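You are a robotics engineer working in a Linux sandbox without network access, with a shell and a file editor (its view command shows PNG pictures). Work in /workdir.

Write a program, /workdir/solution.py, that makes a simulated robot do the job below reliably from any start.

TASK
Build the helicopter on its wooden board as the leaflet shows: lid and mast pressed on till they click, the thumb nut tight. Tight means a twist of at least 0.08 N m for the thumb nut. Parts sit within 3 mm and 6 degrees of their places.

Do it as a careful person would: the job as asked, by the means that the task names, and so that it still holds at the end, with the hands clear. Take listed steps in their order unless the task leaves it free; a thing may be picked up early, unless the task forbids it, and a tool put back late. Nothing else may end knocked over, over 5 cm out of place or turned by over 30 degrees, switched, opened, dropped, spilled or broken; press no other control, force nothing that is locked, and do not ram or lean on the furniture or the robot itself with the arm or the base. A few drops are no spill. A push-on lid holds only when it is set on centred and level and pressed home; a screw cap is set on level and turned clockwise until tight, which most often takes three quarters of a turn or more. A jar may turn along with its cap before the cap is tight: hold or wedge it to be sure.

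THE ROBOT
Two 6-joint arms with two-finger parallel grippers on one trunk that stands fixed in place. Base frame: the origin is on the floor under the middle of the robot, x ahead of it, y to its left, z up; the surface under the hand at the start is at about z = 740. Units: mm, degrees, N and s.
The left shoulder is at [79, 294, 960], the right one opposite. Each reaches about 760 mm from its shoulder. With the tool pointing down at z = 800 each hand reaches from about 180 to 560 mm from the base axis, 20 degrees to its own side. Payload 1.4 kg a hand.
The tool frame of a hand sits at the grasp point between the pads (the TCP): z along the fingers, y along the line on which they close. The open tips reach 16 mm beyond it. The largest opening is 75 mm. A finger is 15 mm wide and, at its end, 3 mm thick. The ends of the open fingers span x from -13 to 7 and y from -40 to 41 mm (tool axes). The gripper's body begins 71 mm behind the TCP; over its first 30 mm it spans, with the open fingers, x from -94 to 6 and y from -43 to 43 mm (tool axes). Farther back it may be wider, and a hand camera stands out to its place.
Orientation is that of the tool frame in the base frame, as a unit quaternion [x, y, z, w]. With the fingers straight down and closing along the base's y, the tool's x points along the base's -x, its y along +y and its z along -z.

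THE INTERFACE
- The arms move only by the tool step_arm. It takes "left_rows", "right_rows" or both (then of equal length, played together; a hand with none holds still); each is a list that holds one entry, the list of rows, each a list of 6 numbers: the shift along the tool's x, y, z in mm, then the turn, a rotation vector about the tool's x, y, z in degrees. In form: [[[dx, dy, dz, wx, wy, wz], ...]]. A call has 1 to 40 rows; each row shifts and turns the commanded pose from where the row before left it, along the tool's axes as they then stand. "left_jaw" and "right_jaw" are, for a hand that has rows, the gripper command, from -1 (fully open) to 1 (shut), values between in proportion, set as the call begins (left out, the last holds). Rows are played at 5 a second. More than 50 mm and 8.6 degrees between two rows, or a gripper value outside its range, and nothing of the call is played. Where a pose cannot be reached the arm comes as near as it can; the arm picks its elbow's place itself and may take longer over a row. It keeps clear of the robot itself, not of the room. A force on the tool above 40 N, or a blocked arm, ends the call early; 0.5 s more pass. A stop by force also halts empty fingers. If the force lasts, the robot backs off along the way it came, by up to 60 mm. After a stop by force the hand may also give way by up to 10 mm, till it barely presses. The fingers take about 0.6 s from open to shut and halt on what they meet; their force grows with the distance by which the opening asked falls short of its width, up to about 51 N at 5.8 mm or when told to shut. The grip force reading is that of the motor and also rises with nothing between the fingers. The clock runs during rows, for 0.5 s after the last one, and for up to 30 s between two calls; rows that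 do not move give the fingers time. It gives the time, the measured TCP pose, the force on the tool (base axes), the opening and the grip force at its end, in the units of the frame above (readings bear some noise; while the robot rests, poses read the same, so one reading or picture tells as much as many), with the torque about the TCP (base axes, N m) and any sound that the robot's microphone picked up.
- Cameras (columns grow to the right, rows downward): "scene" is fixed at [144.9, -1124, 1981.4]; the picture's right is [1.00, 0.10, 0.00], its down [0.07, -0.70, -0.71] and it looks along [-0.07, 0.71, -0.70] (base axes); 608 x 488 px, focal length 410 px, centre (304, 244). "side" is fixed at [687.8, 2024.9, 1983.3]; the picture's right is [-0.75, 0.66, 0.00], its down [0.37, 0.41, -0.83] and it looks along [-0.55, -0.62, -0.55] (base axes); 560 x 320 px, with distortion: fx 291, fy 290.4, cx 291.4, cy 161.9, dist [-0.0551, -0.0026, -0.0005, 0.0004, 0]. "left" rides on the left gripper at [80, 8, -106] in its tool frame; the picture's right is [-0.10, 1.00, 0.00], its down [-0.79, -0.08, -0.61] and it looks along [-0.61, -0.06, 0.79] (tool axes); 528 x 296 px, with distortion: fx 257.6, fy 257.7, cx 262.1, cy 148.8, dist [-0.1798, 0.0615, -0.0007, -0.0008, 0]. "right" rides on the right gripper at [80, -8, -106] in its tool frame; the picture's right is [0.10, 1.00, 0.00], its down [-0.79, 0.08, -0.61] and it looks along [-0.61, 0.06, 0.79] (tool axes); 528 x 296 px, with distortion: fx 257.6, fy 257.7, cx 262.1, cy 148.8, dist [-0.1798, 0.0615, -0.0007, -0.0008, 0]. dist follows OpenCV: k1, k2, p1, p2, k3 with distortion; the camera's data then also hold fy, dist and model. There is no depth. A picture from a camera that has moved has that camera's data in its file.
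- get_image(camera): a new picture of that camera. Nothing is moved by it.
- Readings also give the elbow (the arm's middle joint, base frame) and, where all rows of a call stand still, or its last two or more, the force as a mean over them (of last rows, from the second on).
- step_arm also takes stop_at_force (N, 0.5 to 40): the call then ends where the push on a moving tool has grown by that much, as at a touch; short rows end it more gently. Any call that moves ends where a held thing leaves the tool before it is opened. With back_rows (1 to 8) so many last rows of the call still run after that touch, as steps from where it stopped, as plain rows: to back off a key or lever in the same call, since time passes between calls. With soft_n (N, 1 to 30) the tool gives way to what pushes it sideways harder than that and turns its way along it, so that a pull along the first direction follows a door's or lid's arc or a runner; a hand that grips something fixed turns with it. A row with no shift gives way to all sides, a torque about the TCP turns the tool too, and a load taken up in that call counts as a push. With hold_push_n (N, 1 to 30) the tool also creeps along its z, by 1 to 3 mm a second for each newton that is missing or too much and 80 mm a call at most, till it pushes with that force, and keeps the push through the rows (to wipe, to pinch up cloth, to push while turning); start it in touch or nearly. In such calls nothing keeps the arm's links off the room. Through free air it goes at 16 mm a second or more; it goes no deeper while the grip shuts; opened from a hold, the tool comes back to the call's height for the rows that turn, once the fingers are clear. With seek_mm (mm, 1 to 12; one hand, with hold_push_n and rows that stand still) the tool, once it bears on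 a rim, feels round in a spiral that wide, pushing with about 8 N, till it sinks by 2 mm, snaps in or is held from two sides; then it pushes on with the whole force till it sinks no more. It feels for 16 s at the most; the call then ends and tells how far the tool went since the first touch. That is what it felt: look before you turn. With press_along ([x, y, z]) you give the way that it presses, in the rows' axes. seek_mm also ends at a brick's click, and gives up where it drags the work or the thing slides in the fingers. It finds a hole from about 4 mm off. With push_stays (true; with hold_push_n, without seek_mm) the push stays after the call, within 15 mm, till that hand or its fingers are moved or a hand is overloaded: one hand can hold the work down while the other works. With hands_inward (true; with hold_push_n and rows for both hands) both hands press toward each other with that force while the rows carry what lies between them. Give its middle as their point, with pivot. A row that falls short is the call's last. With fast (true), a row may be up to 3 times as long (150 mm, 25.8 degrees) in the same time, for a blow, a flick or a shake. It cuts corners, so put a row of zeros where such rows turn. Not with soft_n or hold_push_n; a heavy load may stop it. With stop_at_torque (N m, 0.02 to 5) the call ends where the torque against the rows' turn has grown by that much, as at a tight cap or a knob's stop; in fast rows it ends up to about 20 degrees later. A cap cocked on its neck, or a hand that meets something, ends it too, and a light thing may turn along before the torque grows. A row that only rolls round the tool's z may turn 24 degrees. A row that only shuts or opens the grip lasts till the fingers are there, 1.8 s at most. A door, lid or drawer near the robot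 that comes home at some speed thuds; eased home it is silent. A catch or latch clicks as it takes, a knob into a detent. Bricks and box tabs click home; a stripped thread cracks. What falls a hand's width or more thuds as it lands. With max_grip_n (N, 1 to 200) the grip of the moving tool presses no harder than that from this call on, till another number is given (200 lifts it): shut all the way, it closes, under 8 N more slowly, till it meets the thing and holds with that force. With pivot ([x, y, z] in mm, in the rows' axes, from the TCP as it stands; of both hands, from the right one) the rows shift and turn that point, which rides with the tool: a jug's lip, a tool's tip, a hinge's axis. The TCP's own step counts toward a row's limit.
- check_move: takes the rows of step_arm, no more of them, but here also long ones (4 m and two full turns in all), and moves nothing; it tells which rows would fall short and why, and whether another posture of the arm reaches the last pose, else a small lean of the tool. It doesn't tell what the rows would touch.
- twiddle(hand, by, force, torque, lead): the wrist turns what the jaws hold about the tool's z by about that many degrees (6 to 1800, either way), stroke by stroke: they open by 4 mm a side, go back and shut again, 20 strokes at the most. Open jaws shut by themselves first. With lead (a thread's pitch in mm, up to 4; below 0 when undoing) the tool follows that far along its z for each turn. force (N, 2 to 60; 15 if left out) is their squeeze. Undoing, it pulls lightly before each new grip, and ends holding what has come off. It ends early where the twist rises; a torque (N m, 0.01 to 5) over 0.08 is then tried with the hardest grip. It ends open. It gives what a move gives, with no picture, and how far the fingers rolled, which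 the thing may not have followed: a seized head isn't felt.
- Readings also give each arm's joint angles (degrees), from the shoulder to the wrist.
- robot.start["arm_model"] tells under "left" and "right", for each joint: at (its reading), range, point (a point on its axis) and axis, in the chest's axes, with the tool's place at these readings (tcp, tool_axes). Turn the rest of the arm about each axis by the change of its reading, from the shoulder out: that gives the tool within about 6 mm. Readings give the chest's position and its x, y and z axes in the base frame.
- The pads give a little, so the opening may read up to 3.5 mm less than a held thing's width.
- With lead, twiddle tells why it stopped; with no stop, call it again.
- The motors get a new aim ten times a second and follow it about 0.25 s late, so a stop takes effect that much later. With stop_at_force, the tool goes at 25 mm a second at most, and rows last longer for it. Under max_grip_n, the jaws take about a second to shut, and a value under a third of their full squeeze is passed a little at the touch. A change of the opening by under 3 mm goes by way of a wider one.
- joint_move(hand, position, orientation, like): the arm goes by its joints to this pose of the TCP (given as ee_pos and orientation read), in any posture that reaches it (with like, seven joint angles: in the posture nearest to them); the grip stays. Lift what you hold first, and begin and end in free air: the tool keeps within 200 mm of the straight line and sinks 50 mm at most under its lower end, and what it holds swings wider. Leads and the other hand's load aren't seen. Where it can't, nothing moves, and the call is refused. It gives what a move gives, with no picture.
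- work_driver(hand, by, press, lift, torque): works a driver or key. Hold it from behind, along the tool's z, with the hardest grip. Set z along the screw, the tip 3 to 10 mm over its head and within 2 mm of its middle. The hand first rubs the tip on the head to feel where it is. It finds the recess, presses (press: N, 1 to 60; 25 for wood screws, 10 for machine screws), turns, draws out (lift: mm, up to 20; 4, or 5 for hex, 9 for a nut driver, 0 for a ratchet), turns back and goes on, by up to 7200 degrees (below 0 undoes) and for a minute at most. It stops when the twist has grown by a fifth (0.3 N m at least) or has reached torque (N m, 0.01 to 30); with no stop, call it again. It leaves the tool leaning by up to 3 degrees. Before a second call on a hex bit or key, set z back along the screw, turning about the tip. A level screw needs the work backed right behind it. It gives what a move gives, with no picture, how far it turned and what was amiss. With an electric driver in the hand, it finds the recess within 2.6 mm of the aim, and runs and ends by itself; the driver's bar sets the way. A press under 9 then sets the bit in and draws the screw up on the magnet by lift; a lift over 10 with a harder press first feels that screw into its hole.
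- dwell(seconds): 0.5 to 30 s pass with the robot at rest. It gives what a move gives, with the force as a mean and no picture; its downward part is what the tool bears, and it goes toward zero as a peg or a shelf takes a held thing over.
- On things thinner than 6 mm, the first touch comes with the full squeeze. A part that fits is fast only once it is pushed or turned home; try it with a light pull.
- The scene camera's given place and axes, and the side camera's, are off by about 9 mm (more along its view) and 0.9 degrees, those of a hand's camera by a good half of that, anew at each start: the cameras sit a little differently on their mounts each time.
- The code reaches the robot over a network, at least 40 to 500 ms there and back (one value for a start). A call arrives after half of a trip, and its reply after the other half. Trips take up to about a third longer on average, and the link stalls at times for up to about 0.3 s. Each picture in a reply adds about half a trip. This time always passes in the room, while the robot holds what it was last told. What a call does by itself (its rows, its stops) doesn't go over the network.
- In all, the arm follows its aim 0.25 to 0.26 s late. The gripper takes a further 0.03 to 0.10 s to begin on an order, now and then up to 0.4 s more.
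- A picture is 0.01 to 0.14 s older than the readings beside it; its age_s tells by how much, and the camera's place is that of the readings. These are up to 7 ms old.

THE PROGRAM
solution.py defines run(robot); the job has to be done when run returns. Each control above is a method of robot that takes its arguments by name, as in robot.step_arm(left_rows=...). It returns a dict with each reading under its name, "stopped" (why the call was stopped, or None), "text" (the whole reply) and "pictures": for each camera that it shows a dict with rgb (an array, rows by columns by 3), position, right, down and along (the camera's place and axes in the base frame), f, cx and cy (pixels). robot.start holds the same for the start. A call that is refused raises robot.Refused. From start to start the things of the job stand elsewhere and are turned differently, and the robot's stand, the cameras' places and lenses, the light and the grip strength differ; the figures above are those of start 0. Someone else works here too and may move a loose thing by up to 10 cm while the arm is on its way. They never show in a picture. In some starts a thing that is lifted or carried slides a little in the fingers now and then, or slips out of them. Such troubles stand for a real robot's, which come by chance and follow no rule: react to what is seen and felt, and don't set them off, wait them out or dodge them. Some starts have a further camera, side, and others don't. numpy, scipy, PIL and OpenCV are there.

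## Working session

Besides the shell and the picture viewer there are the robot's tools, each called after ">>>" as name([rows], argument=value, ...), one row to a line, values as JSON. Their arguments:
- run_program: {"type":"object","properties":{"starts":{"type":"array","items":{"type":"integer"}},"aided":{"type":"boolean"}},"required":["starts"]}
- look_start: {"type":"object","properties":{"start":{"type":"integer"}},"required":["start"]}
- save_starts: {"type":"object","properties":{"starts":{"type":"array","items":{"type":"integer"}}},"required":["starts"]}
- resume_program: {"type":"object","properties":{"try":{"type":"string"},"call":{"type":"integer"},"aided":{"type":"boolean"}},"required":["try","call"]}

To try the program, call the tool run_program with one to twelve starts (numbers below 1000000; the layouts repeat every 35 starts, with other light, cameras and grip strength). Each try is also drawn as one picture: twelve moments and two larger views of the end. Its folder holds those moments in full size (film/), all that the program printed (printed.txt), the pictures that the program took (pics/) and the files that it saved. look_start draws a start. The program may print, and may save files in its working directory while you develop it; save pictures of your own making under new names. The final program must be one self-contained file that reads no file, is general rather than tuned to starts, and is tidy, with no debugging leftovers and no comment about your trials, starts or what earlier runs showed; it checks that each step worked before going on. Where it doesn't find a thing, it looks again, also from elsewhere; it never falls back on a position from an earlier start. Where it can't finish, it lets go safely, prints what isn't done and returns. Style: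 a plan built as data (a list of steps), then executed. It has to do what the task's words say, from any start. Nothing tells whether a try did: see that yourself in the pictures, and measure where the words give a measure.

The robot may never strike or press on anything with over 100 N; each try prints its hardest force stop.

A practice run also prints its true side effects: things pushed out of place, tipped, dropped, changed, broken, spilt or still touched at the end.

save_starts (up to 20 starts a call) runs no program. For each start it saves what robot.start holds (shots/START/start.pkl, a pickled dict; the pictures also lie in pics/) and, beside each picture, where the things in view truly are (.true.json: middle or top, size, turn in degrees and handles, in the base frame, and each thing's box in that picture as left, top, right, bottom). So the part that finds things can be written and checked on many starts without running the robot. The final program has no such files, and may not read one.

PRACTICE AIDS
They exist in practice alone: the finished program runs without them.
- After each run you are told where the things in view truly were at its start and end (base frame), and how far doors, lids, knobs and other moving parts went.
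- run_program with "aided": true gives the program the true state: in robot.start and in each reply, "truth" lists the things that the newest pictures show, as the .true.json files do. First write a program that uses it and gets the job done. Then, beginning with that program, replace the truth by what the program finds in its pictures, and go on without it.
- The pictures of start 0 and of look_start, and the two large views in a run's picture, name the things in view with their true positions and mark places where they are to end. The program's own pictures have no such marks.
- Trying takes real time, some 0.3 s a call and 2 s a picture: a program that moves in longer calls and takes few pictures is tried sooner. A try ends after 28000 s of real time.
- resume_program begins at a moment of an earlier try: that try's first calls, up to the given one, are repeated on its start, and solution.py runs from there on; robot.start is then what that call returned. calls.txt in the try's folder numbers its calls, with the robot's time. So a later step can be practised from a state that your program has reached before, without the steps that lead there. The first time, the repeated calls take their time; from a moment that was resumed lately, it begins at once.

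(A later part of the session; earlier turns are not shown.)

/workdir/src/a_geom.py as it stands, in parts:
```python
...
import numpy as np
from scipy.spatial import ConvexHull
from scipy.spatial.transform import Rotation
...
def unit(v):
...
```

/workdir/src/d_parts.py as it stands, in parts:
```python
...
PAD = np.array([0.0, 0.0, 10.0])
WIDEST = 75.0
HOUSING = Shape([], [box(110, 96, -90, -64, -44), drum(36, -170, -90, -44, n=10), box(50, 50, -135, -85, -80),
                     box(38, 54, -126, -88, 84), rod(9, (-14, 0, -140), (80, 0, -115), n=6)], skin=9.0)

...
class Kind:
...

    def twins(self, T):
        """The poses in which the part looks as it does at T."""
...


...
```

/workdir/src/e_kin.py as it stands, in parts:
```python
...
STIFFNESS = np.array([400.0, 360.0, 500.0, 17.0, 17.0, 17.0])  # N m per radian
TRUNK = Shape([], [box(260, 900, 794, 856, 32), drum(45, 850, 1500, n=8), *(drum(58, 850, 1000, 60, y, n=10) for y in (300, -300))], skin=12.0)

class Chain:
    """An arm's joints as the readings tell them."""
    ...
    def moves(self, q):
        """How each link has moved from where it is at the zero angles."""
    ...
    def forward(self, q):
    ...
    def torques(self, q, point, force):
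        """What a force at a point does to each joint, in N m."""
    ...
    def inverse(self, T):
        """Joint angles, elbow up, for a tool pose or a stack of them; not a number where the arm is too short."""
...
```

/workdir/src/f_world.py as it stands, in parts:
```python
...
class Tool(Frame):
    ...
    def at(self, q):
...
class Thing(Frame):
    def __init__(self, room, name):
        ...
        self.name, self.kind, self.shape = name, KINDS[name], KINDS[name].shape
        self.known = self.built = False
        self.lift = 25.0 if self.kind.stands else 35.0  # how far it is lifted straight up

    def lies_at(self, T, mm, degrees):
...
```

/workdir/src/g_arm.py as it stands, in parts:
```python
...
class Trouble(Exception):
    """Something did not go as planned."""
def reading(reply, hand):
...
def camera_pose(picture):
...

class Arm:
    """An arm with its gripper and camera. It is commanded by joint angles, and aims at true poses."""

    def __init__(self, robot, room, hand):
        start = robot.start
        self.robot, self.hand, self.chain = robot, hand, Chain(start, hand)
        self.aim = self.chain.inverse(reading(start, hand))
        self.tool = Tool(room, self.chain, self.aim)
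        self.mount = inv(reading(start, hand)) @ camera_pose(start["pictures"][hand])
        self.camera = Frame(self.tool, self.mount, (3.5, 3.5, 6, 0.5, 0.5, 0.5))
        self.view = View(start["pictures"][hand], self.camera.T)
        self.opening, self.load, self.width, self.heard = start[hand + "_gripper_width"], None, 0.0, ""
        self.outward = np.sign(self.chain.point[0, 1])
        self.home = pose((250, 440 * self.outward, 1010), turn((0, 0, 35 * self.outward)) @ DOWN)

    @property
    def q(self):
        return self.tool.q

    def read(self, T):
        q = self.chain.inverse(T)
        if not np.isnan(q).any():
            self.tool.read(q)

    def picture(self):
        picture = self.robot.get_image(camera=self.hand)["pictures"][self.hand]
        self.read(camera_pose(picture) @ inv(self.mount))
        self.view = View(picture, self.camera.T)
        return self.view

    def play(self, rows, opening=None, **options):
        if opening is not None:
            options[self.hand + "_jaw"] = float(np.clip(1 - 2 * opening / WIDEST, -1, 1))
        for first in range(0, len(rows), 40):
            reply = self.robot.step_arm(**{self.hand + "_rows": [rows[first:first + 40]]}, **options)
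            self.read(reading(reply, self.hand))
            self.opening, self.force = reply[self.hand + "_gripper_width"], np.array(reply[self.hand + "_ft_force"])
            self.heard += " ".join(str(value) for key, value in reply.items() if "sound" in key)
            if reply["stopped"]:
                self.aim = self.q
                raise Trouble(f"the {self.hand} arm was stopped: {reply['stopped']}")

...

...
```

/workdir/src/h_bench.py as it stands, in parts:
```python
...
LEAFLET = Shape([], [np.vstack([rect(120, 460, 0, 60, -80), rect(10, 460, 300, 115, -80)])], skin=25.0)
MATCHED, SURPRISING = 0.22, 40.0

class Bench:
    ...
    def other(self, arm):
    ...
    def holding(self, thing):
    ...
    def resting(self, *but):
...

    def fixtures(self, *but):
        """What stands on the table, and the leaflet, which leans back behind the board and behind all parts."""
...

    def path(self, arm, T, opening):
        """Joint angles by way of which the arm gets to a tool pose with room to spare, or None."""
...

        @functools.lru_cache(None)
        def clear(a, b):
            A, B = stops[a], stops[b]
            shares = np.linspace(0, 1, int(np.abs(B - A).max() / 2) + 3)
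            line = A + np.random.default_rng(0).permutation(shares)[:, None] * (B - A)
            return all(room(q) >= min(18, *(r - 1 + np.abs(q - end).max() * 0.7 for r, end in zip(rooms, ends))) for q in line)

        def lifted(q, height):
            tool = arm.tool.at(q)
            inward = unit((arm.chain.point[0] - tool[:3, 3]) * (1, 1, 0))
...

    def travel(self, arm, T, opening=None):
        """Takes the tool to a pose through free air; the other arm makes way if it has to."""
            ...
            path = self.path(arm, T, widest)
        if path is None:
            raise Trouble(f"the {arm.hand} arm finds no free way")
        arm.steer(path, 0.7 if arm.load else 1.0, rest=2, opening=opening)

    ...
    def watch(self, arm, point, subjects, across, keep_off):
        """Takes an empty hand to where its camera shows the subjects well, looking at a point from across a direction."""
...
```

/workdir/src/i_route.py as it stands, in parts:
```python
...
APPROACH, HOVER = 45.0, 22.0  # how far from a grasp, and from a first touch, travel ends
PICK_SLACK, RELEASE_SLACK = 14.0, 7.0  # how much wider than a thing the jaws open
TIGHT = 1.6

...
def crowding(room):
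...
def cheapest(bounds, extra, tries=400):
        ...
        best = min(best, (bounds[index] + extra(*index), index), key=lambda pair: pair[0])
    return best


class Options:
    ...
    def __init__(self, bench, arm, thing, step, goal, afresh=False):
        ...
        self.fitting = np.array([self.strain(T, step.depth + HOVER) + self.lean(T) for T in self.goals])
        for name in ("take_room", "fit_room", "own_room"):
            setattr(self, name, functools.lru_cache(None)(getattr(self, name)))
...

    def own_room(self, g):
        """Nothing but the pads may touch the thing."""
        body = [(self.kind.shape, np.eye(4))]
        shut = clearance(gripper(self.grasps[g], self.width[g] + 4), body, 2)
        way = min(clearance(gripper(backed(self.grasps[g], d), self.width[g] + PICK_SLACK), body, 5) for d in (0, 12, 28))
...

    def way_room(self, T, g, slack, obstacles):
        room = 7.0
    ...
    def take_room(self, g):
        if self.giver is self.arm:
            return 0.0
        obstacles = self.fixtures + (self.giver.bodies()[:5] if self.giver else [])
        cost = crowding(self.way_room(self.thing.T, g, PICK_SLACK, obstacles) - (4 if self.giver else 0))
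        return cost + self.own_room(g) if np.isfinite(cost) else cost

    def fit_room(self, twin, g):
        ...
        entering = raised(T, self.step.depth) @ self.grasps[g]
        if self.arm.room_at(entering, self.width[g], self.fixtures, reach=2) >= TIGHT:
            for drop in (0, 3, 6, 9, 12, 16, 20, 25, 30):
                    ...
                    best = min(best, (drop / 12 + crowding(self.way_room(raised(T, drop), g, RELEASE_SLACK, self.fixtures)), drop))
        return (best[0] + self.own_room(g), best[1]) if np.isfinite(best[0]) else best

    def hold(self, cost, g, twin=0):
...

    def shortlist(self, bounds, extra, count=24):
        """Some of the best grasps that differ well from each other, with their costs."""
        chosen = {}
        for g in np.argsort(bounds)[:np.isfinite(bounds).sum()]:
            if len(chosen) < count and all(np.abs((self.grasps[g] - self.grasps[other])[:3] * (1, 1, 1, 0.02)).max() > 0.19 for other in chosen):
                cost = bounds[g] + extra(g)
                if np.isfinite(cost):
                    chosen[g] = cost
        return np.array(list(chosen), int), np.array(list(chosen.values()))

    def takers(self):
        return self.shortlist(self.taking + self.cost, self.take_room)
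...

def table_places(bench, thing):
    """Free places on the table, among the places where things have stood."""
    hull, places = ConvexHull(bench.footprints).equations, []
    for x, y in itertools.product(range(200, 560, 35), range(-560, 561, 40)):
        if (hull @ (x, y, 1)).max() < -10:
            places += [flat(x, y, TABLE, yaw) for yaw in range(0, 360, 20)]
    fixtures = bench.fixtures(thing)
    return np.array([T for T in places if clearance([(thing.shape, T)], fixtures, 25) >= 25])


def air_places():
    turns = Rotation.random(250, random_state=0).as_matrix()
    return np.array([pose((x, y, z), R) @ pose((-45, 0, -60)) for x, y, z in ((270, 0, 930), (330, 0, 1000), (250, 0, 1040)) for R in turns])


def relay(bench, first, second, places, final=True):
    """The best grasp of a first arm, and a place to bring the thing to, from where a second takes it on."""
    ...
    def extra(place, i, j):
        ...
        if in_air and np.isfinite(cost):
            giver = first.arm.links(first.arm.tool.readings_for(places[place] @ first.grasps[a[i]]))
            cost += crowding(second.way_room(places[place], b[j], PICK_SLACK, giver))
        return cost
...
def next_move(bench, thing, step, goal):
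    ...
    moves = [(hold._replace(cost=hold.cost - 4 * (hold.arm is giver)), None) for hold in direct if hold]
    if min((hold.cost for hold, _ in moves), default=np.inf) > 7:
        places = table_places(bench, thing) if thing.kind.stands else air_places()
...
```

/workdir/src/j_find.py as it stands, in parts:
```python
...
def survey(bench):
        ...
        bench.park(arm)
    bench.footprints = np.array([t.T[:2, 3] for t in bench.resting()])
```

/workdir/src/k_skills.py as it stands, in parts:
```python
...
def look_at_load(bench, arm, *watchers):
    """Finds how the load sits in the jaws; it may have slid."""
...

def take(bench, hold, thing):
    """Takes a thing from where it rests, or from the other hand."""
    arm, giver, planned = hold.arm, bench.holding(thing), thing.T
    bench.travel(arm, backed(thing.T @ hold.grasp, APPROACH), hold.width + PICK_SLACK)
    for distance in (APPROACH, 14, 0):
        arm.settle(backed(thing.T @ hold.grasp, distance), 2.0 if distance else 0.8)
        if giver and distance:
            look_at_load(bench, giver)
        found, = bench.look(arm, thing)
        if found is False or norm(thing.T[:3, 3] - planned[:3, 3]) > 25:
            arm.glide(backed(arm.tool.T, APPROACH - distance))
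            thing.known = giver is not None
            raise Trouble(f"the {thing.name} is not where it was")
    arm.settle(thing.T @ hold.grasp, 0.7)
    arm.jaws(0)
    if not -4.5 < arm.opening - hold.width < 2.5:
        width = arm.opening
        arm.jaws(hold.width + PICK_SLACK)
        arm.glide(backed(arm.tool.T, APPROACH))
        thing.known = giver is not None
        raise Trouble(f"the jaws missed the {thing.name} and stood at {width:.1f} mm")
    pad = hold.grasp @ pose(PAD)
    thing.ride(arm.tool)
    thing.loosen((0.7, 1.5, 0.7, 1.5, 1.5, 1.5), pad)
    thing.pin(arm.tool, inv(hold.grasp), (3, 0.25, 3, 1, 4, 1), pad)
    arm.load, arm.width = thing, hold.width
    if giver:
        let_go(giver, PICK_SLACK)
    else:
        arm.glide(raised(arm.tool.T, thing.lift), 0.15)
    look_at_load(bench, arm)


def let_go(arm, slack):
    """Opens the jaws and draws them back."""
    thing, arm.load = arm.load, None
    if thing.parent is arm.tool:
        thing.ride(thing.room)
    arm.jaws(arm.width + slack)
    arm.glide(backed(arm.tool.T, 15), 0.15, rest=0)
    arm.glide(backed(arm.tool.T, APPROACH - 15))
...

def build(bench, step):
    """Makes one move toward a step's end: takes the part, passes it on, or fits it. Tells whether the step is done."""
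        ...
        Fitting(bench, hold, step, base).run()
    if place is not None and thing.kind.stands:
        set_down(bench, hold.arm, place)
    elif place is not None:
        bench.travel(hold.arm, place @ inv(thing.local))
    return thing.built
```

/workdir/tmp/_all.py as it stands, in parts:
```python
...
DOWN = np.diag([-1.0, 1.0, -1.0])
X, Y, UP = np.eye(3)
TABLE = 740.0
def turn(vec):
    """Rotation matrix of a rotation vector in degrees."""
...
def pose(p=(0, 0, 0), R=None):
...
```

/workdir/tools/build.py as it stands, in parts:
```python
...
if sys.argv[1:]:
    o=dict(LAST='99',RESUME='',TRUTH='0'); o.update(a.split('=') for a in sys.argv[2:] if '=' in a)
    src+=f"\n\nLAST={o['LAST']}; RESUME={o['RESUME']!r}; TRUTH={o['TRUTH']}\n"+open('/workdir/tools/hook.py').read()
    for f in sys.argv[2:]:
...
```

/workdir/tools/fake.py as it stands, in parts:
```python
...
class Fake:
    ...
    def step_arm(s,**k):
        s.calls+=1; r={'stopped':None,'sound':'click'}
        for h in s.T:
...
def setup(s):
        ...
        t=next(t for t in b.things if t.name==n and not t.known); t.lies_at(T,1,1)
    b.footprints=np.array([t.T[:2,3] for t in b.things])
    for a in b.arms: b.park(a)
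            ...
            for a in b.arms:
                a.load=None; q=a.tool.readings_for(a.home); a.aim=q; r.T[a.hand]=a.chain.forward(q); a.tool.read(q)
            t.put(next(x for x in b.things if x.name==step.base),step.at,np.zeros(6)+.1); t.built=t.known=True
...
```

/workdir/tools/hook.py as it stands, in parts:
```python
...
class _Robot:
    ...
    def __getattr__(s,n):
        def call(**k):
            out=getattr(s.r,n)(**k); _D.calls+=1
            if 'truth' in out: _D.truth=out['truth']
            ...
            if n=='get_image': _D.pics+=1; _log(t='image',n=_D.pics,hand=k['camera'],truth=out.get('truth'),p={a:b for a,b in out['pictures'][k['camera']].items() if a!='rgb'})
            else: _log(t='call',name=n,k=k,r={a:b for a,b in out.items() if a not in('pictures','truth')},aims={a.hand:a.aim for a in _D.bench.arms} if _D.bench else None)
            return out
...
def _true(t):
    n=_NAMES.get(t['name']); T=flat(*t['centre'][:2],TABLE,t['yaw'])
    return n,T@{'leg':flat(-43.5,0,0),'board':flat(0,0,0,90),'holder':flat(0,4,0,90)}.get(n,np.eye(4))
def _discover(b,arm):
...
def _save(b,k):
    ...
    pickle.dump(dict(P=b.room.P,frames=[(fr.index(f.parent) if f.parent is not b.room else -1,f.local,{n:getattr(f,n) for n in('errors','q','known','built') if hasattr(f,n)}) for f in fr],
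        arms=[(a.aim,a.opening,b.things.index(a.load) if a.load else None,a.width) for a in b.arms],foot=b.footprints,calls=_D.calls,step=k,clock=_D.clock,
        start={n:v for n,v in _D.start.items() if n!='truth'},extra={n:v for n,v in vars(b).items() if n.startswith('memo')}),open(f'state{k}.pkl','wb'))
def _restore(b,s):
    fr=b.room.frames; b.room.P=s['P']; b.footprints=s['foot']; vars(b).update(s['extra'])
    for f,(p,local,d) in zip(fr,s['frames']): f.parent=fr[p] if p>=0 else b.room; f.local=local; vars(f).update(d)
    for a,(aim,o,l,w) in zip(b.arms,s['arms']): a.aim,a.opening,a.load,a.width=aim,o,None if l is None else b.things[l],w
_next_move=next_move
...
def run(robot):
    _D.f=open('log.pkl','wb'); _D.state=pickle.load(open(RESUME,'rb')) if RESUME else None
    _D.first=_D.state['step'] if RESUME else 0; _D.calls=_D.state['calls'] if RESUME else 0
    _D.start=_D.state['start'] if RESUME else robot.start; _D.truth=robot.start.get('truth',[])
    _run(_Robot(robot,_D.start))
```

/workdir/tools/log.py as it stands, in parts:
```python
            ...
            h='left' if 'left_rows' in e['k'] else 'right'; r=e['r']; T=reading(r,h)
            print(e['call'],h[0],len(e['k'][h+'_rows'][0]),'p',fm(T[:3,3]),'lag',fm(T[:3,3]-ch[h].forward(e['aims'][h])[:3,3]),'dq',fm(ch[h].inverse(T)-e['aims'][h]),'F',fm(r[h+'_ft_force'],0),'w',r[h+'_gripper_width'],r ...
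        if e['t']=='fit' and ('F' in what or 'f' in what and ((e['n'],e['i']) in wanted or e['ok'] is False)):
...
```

```bash
cd /workdir; export OMP_NUM_THREADS=1 OPENBLAS_NUM_THREADS=1; sed -i 's/box(260, 900, 794, 856, 32)/box(266, 900, 792, 858, 32)/' src/e_kin.py; python - <<'E'
s=open('src/g_arm.py').read()
a=s.index('class Arm:')
new='''class Arm:
    """An arm with its gripper and camera. It aims at true poses, by way of the joint readings that they take."""

    def __init__(self, robot, room, hand):
        start = robot.start
        self.robot, self.hand, self.chain = robot, hand, Chain(start, hand)
        self.command, self.lead = reading(start, hand), np.zeros(6)  # the lead is what the command needs over the reading
        self.tool = Tool(room, self.chain, self.chain.inverse(self.command))
        self.mount = inv(self.command) @ camera_pose(start["pictures"][hand])
        self.camera = Frame(self.tool, self.mount, (3.5, 3.5, 6, 0.5, 0.5, 0.5))
        self.view = View(start["pictures"][hand], self.camera.T)
        self.opening, self.load, self.width, self.heard = start[hand + "_gripper_width"], None, 0.0, ""
        self.outward = np.sign(self.chain.point[0, 1])
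        self.home = pose((270, 440 * self.outward, 1010), turn((0, 0, 35 * self.outward)) @ DOWN)

    @property
    def q(self):
        return self.tool.q

    def read(self, T):
        q = self.chain.inverse(T)
        if not np.isnan(q).any():
            self.tool.read(q)

    def picture(self):
        picture = self.robot.get_image(camera=self.hand)["pictures"][self.hand]
        self.read(camera_pose(picture) @ inv(self.mount))
        self.view = View(picture, self.camera.T)
        return self.view

    def play(self, path, opening=None, rest=1, learn=0.6, **options):
        """Commands joint readings, one for each row. In free air it learns from where the arm comes to rest."""
        if not (self.chain.margin(np.reshape(path, (-1, 6))) > -3).all():
            raise Trouble(f"the {self.hand} arm cannot reach")
        if opening is not None:
            options[self.hand + "_jaw"] = float(np.clip(1 - 2 * opening / WIDEST, -1, 1))
        rows = []
        for q in path:
            start, self.command = self.command, self.chain.forward(q) @ step_of(self.lead)
            count = int((np.linalg.norm(gap(start, self.command).reshape(2, 3), axis=1) / (49, 8.4)).max()) + 1
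            poses = [blend(start, self.command, k / count) for k in range(count + 1)]
            rows += [gap(A, B).tolist() for A, B in zip(poses, poses[1:])]
        rows += [[0.0] * 6] * rest
        for first in range(0, len(rows), 40):
            reply = self.robot.step_arm(**{self.hand + "_rows": [rows[first:first + 40]]}, **options)
            now = reading(reply, self.hand)
            self.read(now)
            self.opening, self.force = reply[self.hand + "_gripper_width"], np.array(reply[self.hand + "_ft_force"])
            self.heard += " ".join(line for line in reply["text"].splitlines() if "sound" in line)
            why = reply["stopped"] or next((value for key, value in reply.items() if "out of reach" in key), None)
            if why:
                self.command, self.lead = now, np.zeros(6)
                raise Trouble(f"the {self.hand} arm was stopped: {why}")
        self.lead += learn * (gap(now, self.command) - self.lead)

    def steer(self, stops, pace=1.0, **options):
        """Goes by way of joint readings, easing into and out of each."""
        path = []
        for here, there in zip([self.q, *stops], stops):
            if not self.chain.margin(there) > -3:
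                raise Trouble(f"the {self.hand} arm cannot reach")
            line = [self.chain.forward(here + s * (there - here)) for s in np.linspace(0, 1, 7)]
            steps = np.array([gap(A, B) for A, B in zip(line, line[1:])]).reshape(6, 2, 3)
            count = int(np.ceil(max((6 * np.linalg.norm(steps, axis=2) / (42, 7.5)).max(), np.abs(there - here).max() / 8) / pace))
            speeds = np.r_[0.3, 0.7, np.ones(count - 2), 0.7, 0.3] if count > 1 else np.ones(1)
            path += [here + s * (there - here) for s in np.cumsum(speeds) / speeds.sum()]
        self.lead *= 0.3
        self.play(path, **options)

    def glide(self, T, stride=8.0, **options):
        """Moves the tool in a straight line, by so many millimetres for each row."""
        start, miss = self.tool.T, gap(self.tool.T, T)
        count = int(max(norm(miss[:3]), 3 * norm(miss[3:])) / stride) + 1
        self.play([self.tool.readings_for(blend(start, T, (k + 1) / count)) for k in range(count)], **options)

    def settle(self, T, within=1.2):
        """Glides to a pose, and nudges the tool if its pads come to rest too far off."""
        for _ in range(3):
            if norm(apply(self.tool.T, PAD) - apply(T, PAD)) > within or norm(gap(self.tool.T, T)[3:]) > 1.5:
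                self.glide(T)

    def bearing(self, point, force):
        """How far the joints must be commanded past where they stand, to push at a point with a force."""
        return np.degrees(self.chain.torques(self.q, point, force) / STIFFNESS)

    def jaws(self, opening, force=200):
        self.play([], opening, rest=4, learn=0, max_grip_n=force)

    def links(self, q):
        shift = self.tool.parent.T @ inv(self.tool.foot)
        return list(zip(self.chain.links, shift @ self.chain.moves(q)[1:4]))

    def bodies(self):
        """All that moves with the arm, as it stands."""
        return gripper(self.tool.T, self.opening) + self.links(self.q) + ([(self.load.shape, self.load.T)] if self.load else [])

    def strain(self, T):
        """A cost for each of a stack of tool poses, which grows toward the ends of the joints' travel."""
        margin = self.chain.margin(self.tool.readings_for(T))
        return np.where(margin > 5, (np.maximum(24 - margin, 0) / 12) ** 2, np.inf)

    def room_at(self, T, opening, obstacles, load=(), reach=20.0):
        """How much room the arm has, up to the reach, with its tool at a pose. The load is in the tool's frame."""
        q = self.tool.readings_for(T)
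        if not self.chain.margin(q) > 0:
            return -1.0
        hand, links = gripper(T, opening) + [(shape, T @ local) for shape, local in load], self.links(q)
        reach = min(reach, *(apply(P, shape.corners)[:, 2].min() - TABLE for shape, P in hand + links[2:]))
        trunk = [(TRUNK, self.tool.parent.T @ inv(self.tool.foot))]
        for bodies, others in ((hand + links, obstacles), (hand + links[2:], trunk), (hand, links[:1])):
            reach = clearance(bodies, others, reach) if reach > 0 else -1.0
        return reach


'''
open('src/g_arm.py','w').write(s[:a]+new)

s=open('src/h_bench.py').read()
s=s.replace("arm.steer(path, 0.7 if arm.load else 1.0, rest=2, opening=opening)","arm.steer(path, 0.7 if arm.load else 1.0, rest=2, opening=opening)")
s=s.replace("MATCHED, SURPRISING = 0.22, 40.0","MATCHED, SURPRISING = 0.3, 40.0")
open('src/h_bench.py','w').write(s)

s=open('src/i_route.py').read()
a=s.index('def table_places'); b=s.index('def air_places')
s=s[:a]+'''def table_places(bench, thing):
    """Free places on the table, among the places where things have stood."""
    corner, cell = np.array([-100.0, -1000.0]), 4.0
    free = np.ones((500, 350), np.uint8)
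    for shape, T in bench.fixtures(thing):
        cv2.fillConvexPoly(free, cv2.convexHull(((apply(T, shape.corners)[:, :2] - corner) / cell).astype(np.int32)), 0)
    room = cell * cv2.distanceTransform(free, cv2.DIST_L2, 5)
    hull = ConvexHull(bench.footprints).equations
    places = np.array([flat(x, y, TABLE, yaw) for x in range(215, 560, 35) for y in range(-560, 561, 40)
                       for yaw in range(0, thing.kind.period or 1, 15) if (hull @ (x, y, 1)).max() < -10])
    outline = np.c_[thing.shape.skin[::8], np.ones(len(thing.shape.skin[::8]))]
    u, v = ((places[:, :2] @ outline.T - corner[:, None]) / cell).astype(int).transpose(1, 0, 2)
    return places[room[v, u].min(1) > 28]


'''+s[b:]
open('src/i_route.py','w').write(s)

s=open('src/k_skills.py').read()
a=s.index('def take('); b=s.index('def build(')
s=s[:a]+'''def take(bench, hold, thing):
    """Takes a thing from where it rests, or from the other hand."""
    arm, giver, planned = hold.arm, bench.holding(thing), thing.T
    bench.travel(arm, backed(thing.T @ hold.grasp, APPROACH), hold.width + PICK_SLACK)
    for distance in (18, 6):
        if giver:
            look_at_load(bench, giver)
        found, = bench.look(arm, thing)
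        if found is False or norm(thing.T[:3, 3] - planned[:3, 3]) > 25:
            arm.glide(backed(arm.tool.T, 30 * (distance < 18)))
            thing.known = giver is not None
            raise Trouble(f"the {thing.name} is not where it was")
        arm.glide(backed(thing.T @ hold.grasp, distance))
    arm.settle(thing.T @ hold.grasp)
    arm.jaws(0)
    if not -4.5 < arm.opening - hold.width < 2.5:
        width = arm.opening
        arm.jaws(hold.width + PICK_SLACK)
        arm.glide(backed(arm.tool.T, APPROACH))
        thing.known = giver is not None
        raise Trouble(f"the jaws missed the {thing.name} and stood at {width:.1f} mm")
    pad = hold.grasp @ pose(PAD)
    thing.ride(arm.tool)
    thing.loosen((0.7, 1.5, 0.7, 1.5, 1.5, 1.5), pad)
    thing.pin(arm.tool, inv(hold.grasp), (3, 0.25, 3, 1, 4, 1), pad)
    arm.load, arm.width = thing, hold.width
    if giver:
        let_go(giver, PICK_SLACK)
    else:
        arm.glide(raised(arm.tool.T, thing.lift), 5)
    look_at_load(bench, arm)


def let_go(arm, slack):
    """Opens the jaws and draws them back."""
    thing, arm.load = arm.load, None
    if thing.parent is arm.tool:
        thing.ride(thing.room)
    arm.jaws(arm.width + slack)
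    arm.glide(backed(arm.tool.T, APPROACH), 6)


def set_down(bench, arm, T):
    """Stands the load on the table."""
    thing = arm.load
    bench.travel(arm, raised(T, 25) @ inv(thing.local))
    look_at_load(bench, arm)
    arm.glide(raised(T, 6) @ inv(thing.local))
    arm.glide(raised(T, -1.5) @ inv(thing.local), 3, learn=0)
    x, y, _ = thing.T[:3, 3]
    yaw = yaw_of(thing.T)
    let_go(arm, PICK_SLACK)
    thing.lies_at(flat(x, y, TABLE, yaw), 2.5, 4)
    bench.look(arm, thing)


class Fitting:
    """The putting of an arm's load into its place."""

    def __init__(self, bench, hold, step, base):
        self.bench, self.arm, self.thing, self.drop = bench, hold.arm, hold.arm.load, hold.drop
        self.step, self.base = step, base
        self.watchers, self.aside = [], np.zeros(3)
        self.thing.rename(flat(0, 0, 0, -hold.spin))

    def tool_at(self, height):
        return shifted(self.base.T @ self.step.at, self.aside + height * self.base.T[:3, 2]) @ inv(self.thing.local)

    def miss(self):
        """How far the part is from its place: shift and turn in the place's axes, taken at its socket."""
        socket = pose(self.thing.kind.socket * UP)
        miss = gap(shifted(self.base.T @ self.step.at, self.aside) @ socket, self.thing.T @ socket)
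        return miss * np.r_[np.ones(5), self.thing.kind.period > 0]

    def go(self, height, stride=3.0, **options):
        self.arm.glide(self.tool_at(height), stride, **options)

    def look(self):
        look_at_load(self.bench, self.arm, *self.watchers)

    def approach(self):
        """Brings the part over its place, and the other hand's camera to the side of it."""
        bench, arm, depth = self.bench, self.arm, self.step.depth
        bench.travel(arm, self.tool_at(depth + HOVER))
        self.look()
        watcher, joint = bench.other(arm), apply(self.base.T @ self.step.at, (0, 0, depth + self.thing.kind.socket))
        sweep = [body for T in (self.tool_at(depth), self.tool_at(self.drop), backed(self.tool_at(self.drop), APPROACH))
                 for body in gripper(T, WIDEST) + arm.links(arm.tool.readings_for(T))]
        if not watcher.load and bench.watch(watcher, joint, [self.base, self.thing], joint - arm.camera.T[:3, 3], sweep):
            self.watchers = [watcher]
            bench.look(watcher, self.base, self.thing)

    def align(self):
        """Centres the part just above its first touch. The last steps all lead down, which keeps the joints' play on one side."""
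        depth = self.step.depth
        for above in (13, 8, 4.5):
            self.go(depth + above, 4)
            if above < 10:
                self.look()
        for tolerance in (0.7, 0.8, 1.0, 1.2, 1.5):
            self.go(depth + 2)
            if norm(self.miss()[:2]) < tolerance:
                break
            self.go(depth + 9, 8, learn=0)
            self.go(depth + 5, learn=0.3)

    def lower(self, end):
        """Lowers the part in short steps, to the end height or until it is held up. Tells the height it got to."""
        height = self.step.depth + 2
        while height > end:
            stride = 3 if height > self.step.depth - 7 else 10
            heights = np.linspace(height, max(end, height - stride), 2 if stride == 3 else 4)[1:]
            self.arm.play([self.arm.tool.readings_for(self.tool_at(h)) for h in heights], learn=0)
            height = heights[-1]
            if self.miss()[2] - height > 3.5:
                break
        return self.miss()[2]

    def bear_down(self, force):
        arm = self.arm
        seat = arm.tool.readings_for(self.tool_at(max(self.miss()[2] - 1, 0)))
        arm.play([seat + arm.bearing(apply(arm.tool.T, PAD), -force * UP)], learn=0)

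    def press(self, force):
        """Pushes the part straight down, the harder bit by bit, until it clicks."""
        for push in np.arange(4, force + 1, 4.0):
            if "click" not in self.arm.heard:
                self.bear_down(push)
        self.bear_down(0)
        self.arm.tool.read(self.arm.q, 2.0)
        return "click" in self.arm.heard

    def enter(self):
        """Gets the part into its guide and down to where it is let go. Where it is held up, it is tried a little aside."""
        self.arm.heard = ""
        for aside in ((0, 0), (0, 0), (1.5, 0), (-1.5, 0), (0, 1.5), (0, -1.5)):
            self.aside = np.r_[aside, 0.0]
            self.align()
            height = self.lower(self.drop - 2 * (self.drop == 0))
            if height < max(self.drop + 2, min(self.step.depth - 3.5, 8)):
                self.aside = np.zeros(3)
                return
            print(f"The {self.thing.name} was held up {height:.1f} mm above its place.")
            self.go(self.step.depth + 17, 5)
            self.arm.tool.read(self.arm.q, 2.0)
        self.go(self.step.depth + HOVER)
        raise Trouble(f"the {self.thing.name} does not go in")

    def confirm(self):
        """Looks whether the part, let go, sits in its place."""
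        bench, thing, step = self.bench, self.thing, self.step
        thing.put(self.base, step.at, (0.7, 0.7, 3 + self.drop / 2, 1.5, 1.5, 3 if thing.kind.period else 0))
        found = [bench.look(eye, thing)[0] for eye in (self.arm, *self.watchers)]
        miss = self.miss()
        if True not in found or norm(miss[:3]) > 2.6 or norm(miss[3:5]) > 4:
            raise Trouble(f"the {thing.name} does not sit in its place")
        thing.pin(self.base, step.at, (0.6, 0.6, 0.4, 0.5, 0.5, 10))
        thing.built = True

    def run(self):
        self.approach()
        self.enter()
        if self.step.finish == "click" and not self.press(32):
            print(f"The {self.thing.name} has not clicked.")
        let_go(self.arm, RELEASE_SLACK)
        self.confirm()


'''+s[b:]
open('src/k_skills.py','w').write(s)

s=open('tools/hook.py').read()
s=s.replace("out=getattr(s.r,n)(**k); _D.calls+=1","if _D.calls-_D.calls0>CAP: raise SystemExit('cap')\n            out=getattr(s.r,n)(**k); _D.calls+=1")
s=s.replace("aims={a.hand:a.aim for a in _D.bench.arms}","aims={a.hand:a.command for a in _D.bench.arms}")
s=s.replace("arms=[(a.aim,a.opening,","arms=[((a.command,a.lead),a.opening,").replace("a.aim,a.opening,a.load,a.width=aim,","(a.command,a.lead),a.opening,a.load,a.width=aim,")
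s=s.replace("_D.calls=_D.state['calls'] if RESUME else 0","_D.calls0=_D.calls=_D.state['calls'] if RESUME else 0")
s=s.replace("    _run(_Robot(robot,_D.start))","    try: _run(_Robot(robot,_D.start))\n    except SystemExit: print('CAP reached')")
s=s.replace("'holder':flat(0,4,0,90)","'holder':flat(0,-2.4,0,90)")
open('tools/hook.py','w').write(s)
s=open('tools/build.py').read()
s=s.replace("TRUTH='0')","TRUTH='0',CAP='900')").replace("TRUTH={o['TRUTH']}","TRUTH={o['TRUTH']}; CAP={o['CAP']}")
open('tools/build.py','w').write(s)
s=open('tools/log.py').read()
s=s.replace("'lag',fm(T[:3,3]-ch[h].forward(e['aims'][h])[:3,3]),'dq',fm(ch[h].inverse(T)-e['aims'][h]),","'lag',fm(T[:3,3]-e['aims'][h][:3,3]),f\"{norm(gap(T,e['aims'][h])[3:]):.1f}d\",")
s=s.replace("*[v for k,v in r.items() if 'sound' in k])","*[l[:120] for l in r['text'].splitlines() if 'sound' in l or 'reach' in l or 'click' in l])")
open('tools/log.py','w').write(s)
s=open('tools/fake.py').read()
s=s.replace("r={'stopped':None,'sound':'click'}","r={'stopped':None,'text':'sound: click'}").replace("a.aim=q; r.T[a.hand]=a.chain.forward(q)","a.command=r.T[a.hand]=a.chain.forward(q)")
open('tools/fake.py','w').write(s)
E
grep -n holder tools/mklay.py; python - <<'E'
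import sys; sys.path.insert(0,'tools')
from log import *
d,L=load('008_start29'); lk=[e for e in L if e['t']=='look'][-1]; print(lk['things'][1][1][:3,3],yaw_of(lk['things'][1][1]),[ (t[1][:3,3],yaw_of(t[1])) for t in lk['things'] if t[0]=='leg'])
print((flat(610,329,740,-105)@flat(0,4,0,90))[:3,3])
E
```

```text
3:NAMES={'fuselage':'fuselage','flight cell':'cell','landing leg':'leg','red rotor':'red rotor','blue rotor':'blue rotor','mast spacer':'spacer','solar panel':'panel','fuselage lid':'lid','rotor mast':'mast','thumb nut':'nut','leg holder':'holder','build board':'board'}
13:    L=[x for x in L if x[0]!='holder']+[('holder',pose(np.mean([T[:3,3] for T in legs],0),legs[0][:3,:3])@flat(0,0,0,180))]
[606.64 330.55 740.01] -14.97979257985329 [(array([620.2 , 385.66, 739.99]), np.float64(165.31251229390153)), (array([610.3 , 349.  , 740.02]), np.float64(165.45671421140554)), (array([601.73, 313.25, 740.2 ]), np.float64(166.38234284297383)), (array([591.3 , 275.13, 740.07]), np.float64(165.37170949177934))]
[613.86 327.96 740.  ]
```

```bash
cd /workdir; export OMP_NUM_THREADS=1 OPENBLAS_NUM_THREADS=1; sed -i "s/'holder':flat(0,-2.4,0,90)/'holder':flat(0,-3.7,0,90)/" tools/hook.py; (timeout 400 python tools/fake.py 29 3 > tmp/f1.txt 2>&1 &  timeout 400 python tools/fake.py 9 0 > tmp/f2.txt 2>&1; wait); cat tmp/f1.txt tmp/f2.txt
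```

```text
#29 board [515.  30.] | fuse L0.3t24 | cell L1.6t24d16 | cell L1.9t30d16 | lid L1.6t18 | leg L3.6t34@67 | leg L6.8t60@82>relay[11s] L4.6t60@82>relay L4.6t60@82>relay L4.6t60@82>relay L4.6t60@82>relay L4.6t60@82>relay L4.6t60@82>relay L4.6t60@82>relay FAIL loop | leg L2.2t24d6@92 | leg L2.5t31@82 | mast L0.4t30 | red  R2.8t42d6@10 | spac L2.4t30d6 | blue R2.4t36@10 | spac L2.4t30d6 | pane R4.0t0>relay[25s] R4.0t0>relay[26s] R4.0t0>relay[24s] R4.0t0>relay[28s] R4.0t0>relay[30s] R4.0t0>relay[34s] R4.0t0>relay[29s] R4.0t0>relay[34s] FAIL loop | nut L2.0t30 calls 373 rows 2507 pics 186 cpu 387

#3 board [465. -20.] | fuse R0.1t12 | cell R1.5t18d16 | cell L1.7t24d16 
#9 board [ 365. -170.] | fuse R0.4t6 | cell R1.1t0d12 | cell R1.4t12d12 | lid L1.8t30 | leg L2.8t37@82 | leg R7.0t29@47 | leg L2.2t24d6@92 | leg R2.7t36d6@92 | mast R0.2t12 FAIL the right arm finds no free way | red  R2.2t18d3@10 | spac R2.0t18d3 FAIL the right arm finds no free way | blue R1.4t12@10 | spac R2.0t18d3 FAIL the right arm finds no free way | pane R1.0t6 | nut R1.5t12 calls 245 rows 1802 pics 128 cpu 96

#0 board [515. -20.] | fuse L0.4t30 | cell L1.8t30d16 | cell L2.4t36d16 | lid L2.2t24 | leg L3.9t45@82 | leg R7.5t72@82>relay[8s] FAIL the left arm finds no free way | leg L2.2t24d6@92 | leg L2.6t26@82 | mast R0.4t30 | red  R2.8t42d6@10 | spac FAIL no grasp of the spacer is within reach | blue R2.2t30@10 FAIL the right arm finds no free way | spac R2.5t30d6 | pane R4.0t0>relay[22s] R4.0t0>relay[20s] R4.0t0>relay[23s] R4.0t0>relay[25s] R4.0t0>relay[29s] R4.0t0>relay[26s] R4.0t0>relay[27s] R4.0t0>relay[30s] FAIL loop | nut R2.2t30 calls 315 rows 2094 pics 164 cpu 294
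```

```bash
cd /workdir; export OMP_NUM_THREADS=1 OPENBLAS_NUM_THREADS=1; python - <<'E'
s=open('src/h_bench.py').read()
a=s.index('    def path('); b=s.index('    def travel(')
s=s[:a]+'''    def path(self, arm, T, opening, spare=18.0):
        """Joint readings by way of which the arm gets to a tool pose with room to spare, or None."""
        obstacles = self.fixtures() + self.other(arm).bodies()
        load = [(arm.load.shape, arm.load.local)] if arm.load else []
        ends, rng = np.array([arm.q, arm.tool.readings_for(T)]), np.random.default_rng(0)
        if not arm.chain.margin(ends[1]) > 0:
            return None
        rooms = np.array([arm.room_at(arm.tool.at(q), opening, obstacles, load) for q in ends])

        def free(q):
            needed = min(spare, *(rooms - 1 + np.abs(q - ends).max(1) * spare / 26))
            return needed < 0 or arm.room_at(arm.tool.at(q), opening, obstacles, load, needed) >= needed

        def clear(A, B):
            shares = np.linspace(0, 1, int(np.abs((B - A) * REACHING).max() / 2) + 3)[1:-1]
            return all(free(A + s * (B - A)) for s in rng.permutation(shares))

        stops = [arm.tool.readings_for(arm.home)] + [np.r_[q[0], -15, 85, 75, 90, q[5]] for q in ends]
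        for q in ends:
            tool = arm.tool.at(q)
            inward = unit((arm.chain.point[0] - tool[:3, 3]) * (1, 1, 0))
            stops += [arm.tool.readings_for(shifted(tool, up * UP + pull * inward)) for up in (35, 90, 170) for pull in (-50, 0, 50, 120)]
            stops += [arm.tool.readings_for(backed(tool, d)) for d in (50, 120)]
        stops += list(ends[0] + rng.uniform(size=(40, 6)) * (ends[1] - ends[0]) + rng.normal((0, -15, -8, 0, 0, 0), 14, (40, 6)))
        stops = np.vstack([ends, *(q for q in stops if arm.chain.margin(q) > 4)])
        lengths, good = np.linalg.norm((stops[:, None] - stops) * REACHING, axis=2) + 8, {(0, 0), (1, 1)}
        for _ in range(400):
            before, route = dijkstra(lengths, indices=0, return_predecessors=True)[1], [1]
            while route[0] > 0:
                route.insert(0, before[route[0]])
            if route[0] < 0:
                break
            for a, b in [*zip(route, route), *zip(route, route[1:])]:
                if (a, b) in good or (free(stops[a]) if a == b else clear(stops[a], stops[b])):
                    good.add((a, b))
                else:
                    lengths[slice(None) if a == b else a, b] = np.inf
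                    break
            else:
                return list(stops[route[1:]])
        return None

'''+s[b:]
s=s.replace('''        if path is None:
            raise Trouble(f"the {arm.hand} arm finds no free way")''','''        path = path or self.path(arm, T, widest, 8.0)
        if path is None:
            raise Trouble(f"the {arm.hand} arm finds no free way")''')
s=s.replace("MATCHED, SURPRISING = 0.3, 40.0","MATCHED, SURPRISING = 0.3, 40.0\nREACHING = np.array([1, 1, 1, 0.6, 0.5, 0.4])  # how far each joint swings the hand, compared with the first")
open('src/h_bench.py','w').write(s)
s=open('src/a_geom.py').read()
s=s.replace("from scipy.spatial import ConvexHull","from scipy.sparse.csgraph import dijkstra\nfrom scipy.spatial import ConvexHull")
open('src/a_geom.py','w').write(s)

s=open('src/i_route.py').read()
s=s.replace('''        for name in ("take_room", "fit_room", "own_room"):''','''        for name in ("take_room", "fit_room", "takers", "fitters"):''')
a=s.index('    def own_room('); b=s.index('    def way_room(')
s=s[:a]+'''    def own_room(self, g):
        return 0.0 if self.giver is self.arm else self.kind.grasp_room(g)

'''+s[b:]
a=s.index('    def shortlist('); b=s.index('    def takers(')
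s=s[:a]+'''    def shortlist(self, bounds, extra, count=24):
        """Some of the best grasps that differ well from each other, with their costs."""
        chosen, wanted = {}, np.isfinite(bounds)
        for g in np.argsort(bounds):
            if wanted[g] and len(chosen) < count and np.isfinite(extra(g)):
                chosen[g] = bounds[g] + extra(g)
                wanted &= np.abs((self.grasps - self.grasps[g])[:, :3] * (1, 1, 1, 0.02)).max((1, 2)) > 0.19
        return np.array(list(chosen), int), np.array(list(chosen.values()))

'''+s[b:]
s=s.replace('''        if self.giver is self.arm:
            return 0.0
        obstacles = self.fixtures + (self.giver.bodies()[:5] if self.giver else [])
        cost = crowding(self.way_room(self.thing.T, g, PICK_SLACK, obstacles) - (4 if self.giver else 0))
        return cost + self.own_room(g) if np.isfinite(cost) else cost
''','''        if self.giver is self.arm or self.own_room(g):
            return self.own_room(g)
        obstacles = self.fixtures + (self.giver.bodies()[:5] if self.giver else [])
        return crowding(self.way_room(self.thing.T, g, PICK_SLACK, obstacles) - (2 if self.giver else 0))
''')
s=s.replace("        if self.arm.room_at(entering,","        if not self.own_room(g) and self.arm.room_at(entering,")
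s=s.replace("        return (best[0] + self.own_room(g), best[1]) if np.isfinite(best[0]) else best\n","        return best\n")
s=s.replace('''    hull = ConvexHull(bench.footprints).equations
    places = np.array([flat(x, y, TABLE, yaw) for x in range(215, 560, 35) for y in range(-560, 561, 40)
                       for yaw in range(0, thing.kind.period or 1, 15) if (hull @ (x, y, 1)).max() < -10])
''','''    (x0, y0), (x1, y1) = np.clip(bench.spread + [[22], [-22]], (215, -560), (560, 560))
    places = np.array([flat(x, y, TABLE, yaw) for x in np.arange(x0, x1, 30) for y in np.arange(y0, y1, 35)
                       for yaw in range(0, thing.kind.period or 1, 15)])
''').replace('among the places where things have stood.','within the spread of the things as they stood at first.')
s=s.replace('''            giver = first.arm.links(first.arm.tool.readings_for(places[place] @ first.grasps[a[i]]))
            cost += crowding(second.way_room(places[place], b[j], PICK_SLACK, giver))''','''            tool = places[place] @ first.grasps[a[i]]
            giver = gripper(tool, first.width[a[i]]) + first.arm.links(first.arm.tool.readings_for(tool))
            cost += crowding(second.way_room(places[place], b[j], PICK_SLACK, giver) - 5)''')
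s=s.replace("    if min((hold.cost for hold, _ in moves), default=np.inf) > 7:","    if min((hold.cost for hold, _ in moves), default=np.inf) > 8 + 20 * thing.relays:")
open('src/i_route.py','w').write(s)
s=open('src/d_parts.py').read()
s=s.replace('''    def twins(self, T):''','''    @functools.lru_cache(None)
    def grasp_room(self, g):
        """No cost if nothing but the pads touches the part in a grasp, else an endless one."""
        body, grasp, width = [(self.shape, np.eye(4))], self.grasps[g], self.width[g]
        clear = (clearance(gripper(grasp, width + 4), body, 2) > 1
                 and all(clearance(gripper(backed(grasp, d), width + PICK_SLACK), body, 4) > 3 for d in (0, 12, 28)))
        return 0.0 if clear else np.inf

    def twins(self, T):''')
s=s.replace("WIDEST = 75.0\n","WIDEST = 75.0\nPICK_SLACK, RELEASE_SLACK = 14.0, 7.0  # how much wider than a thing the jaws open\n")
open('src/d_parts.py','w').write(s)
s=open('src/i_route.py').read().replace("PICK_SLACK, RELEASE_SLACK = 14.0, 7.0  # how much wider than a thing the jaws open\n",""); open('src/i_route.py','w').write(s)
s=open('src/f_world.py').read().replace("        self.known = self.built = False\n","        self.known = self.built = False\n        self.relays = 0\n"); open('src/f_world.py','w').write(s)
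s=open('src/k_skills.py').read()
s=s.replace('''    if place is not None and thing.kind.stands:
        set_down(bench, hold.arm, place)
    elif place is not None:
        bench.travel(hold.arm, place @ inv(thing.local))
''','''    if place is not None:
        thing.relays += 1
        if thing.kind.stands:
            set_down(bench, hold.arm, place)
        else:
            bench.travel(hold.arm, place @ inv(thing.local))
''')
open('src/k_skills.py','w').write(s)
s=open('src/j_find.py').read()
s=s.replace("    bench.footprints = np.array([t.T[:2, 3] for t in bench.resting()])","    bench.note_spread()")
open('src/j_find.py','w').write(s)
s=open('src/h_bench.py').read()
s=s.replace('''    def fixtures(self''','''    def note_spread(self):
        """Notes how far the things spread in x and y, since the table reaches at least that far."""
        feet = np.vstack([apply(t.T, t.shape.corners[t.shape.corners[:, 2] < 6]) for t in self.resting()])
        self.spread = np.array([feet.min(0), feet.max(0)])[:, :2]

    def fixtures(self''')
open('src/h_bench.py','w').write(s)
s=open('tools/hook.py').read().replace("foot=b.footprints","foot=b.spread").replace("b.footprints=s['foot']","b.spread=s['foot']"); open('tools/hook.py','w').write(s)
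s=open('tools/fake.py').read().replace("b.footprints=np.array([t.T[:2,3] for t in b.things])","b.note_spread()"); open('tools/fake.py','w').write(s)
E
(timeout 400 python -m cProfile -o tmp/prof tools/fake.py 29 > tmp/f1.txt 2>&1 &  timeout 400 python tools/fake.py 9 0 > tmp/f2.txt 2>&1; wait); cat tmp/f1.txt tmp/f2.txt; python -c "
import pstats; pstats.Stats('tmp/prof').sort_stats('cumtime').print_stats(32)" | tail -32 | cut -c1-130 | grep _all
```

```text
#29 board [515.  30.] | fuse L0.3t24 | cell L1.6t24d16 | cell L1.9t30d16 FAIL the right arm finds no free way | lid L1.6t18 | leg L3.6t34@67 | leg L8.3t60@82>relay[7s] L6.2t60@82>relay L6.2t60@82>relay L6.2t60@82>relay L6.2t60@82>relay L6.2t60@82>relay L6.2t60@82>relay L6.2t60@82>relay FAIL loop | leg L2.2t24d6@92 | leg L2.5t31@82 | mast L0.4t30 | red  R2.8t42d6@10 | spac L2.4t30d6[8s] | blue R2.4t36@10 | spac L2.4t30d6[7s] | pane R4.0t0>relay[33s] L4.0t0>relay[65s] L4.0t0>relay[34s] L4.2t0>relay[38s] L4.0t0>relay[33s] L4.0t0>relay[36s] L4.0t0>relay[36s] 
#9 board [ 365. -170.] | fuse R0.4t6 | cell R1.1t0d12 | cell R1.4t12d12 | lid L1.8t30 | leg L2.8t37@82 | leg R7.0t29@47 | leg L2.2t24d6@92 | leg R2.7t36d6@92 | mast R0.2t12 | red  R2.2t18d3@10 | spac R2.0t18d3 FAIL the right arm finds no free way | blue R1.4t12@10 | spac R2.0t18d3 | pane R1.0t6 | nut R1.5t12[5s] calls 287 rows 2111 pics 154 cpu 78

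#0 board [515. -20.] | fuse L0.4t30 | cell L1.8t30d16 | cell L2.4t36d16 | lid L2.2t24 | leg L3.9t45@82 | leg R9.1t72@82>relay L1.2t30d6@92 | leg L2.2t24d6@92 | leg L2.6t26@82 | mast R0.4t30 | red  R2.8t42d6@10 | spac FAIL no grasp of the spacer is within reach | blue R2.2t30@10 | spac R2.6t30d6 | pane R4.0t0>relay[23s] L4.0t0>relay[45s] L4.0t0>relay[26s] L4.0t0>relay[30s] L4.0t0>relay[26s] L4.0t0>relay[40s] L4.0t0>relay[43s] Traceback (most recent call last):
  File "<string>", line 2, in <module>
    import pstats; pstats.Stats('tmp/prof').sort_stats('cumtime').print_stats(32)
                   ~~~~~~~~~~~~^^^^^^^^^^^^
    self.init(arg)
    ~~~~~~~~~^^^^^
    self.load_stats(arg)
    ~~~~~~~~~~~~~~~^^^^^
    with open(arg, 'rb') as f:
         ~~~~^^^^^^^^^^^
FileNotFoundError: [Errno 2] No such file or directory: 'tmp/prof'
```

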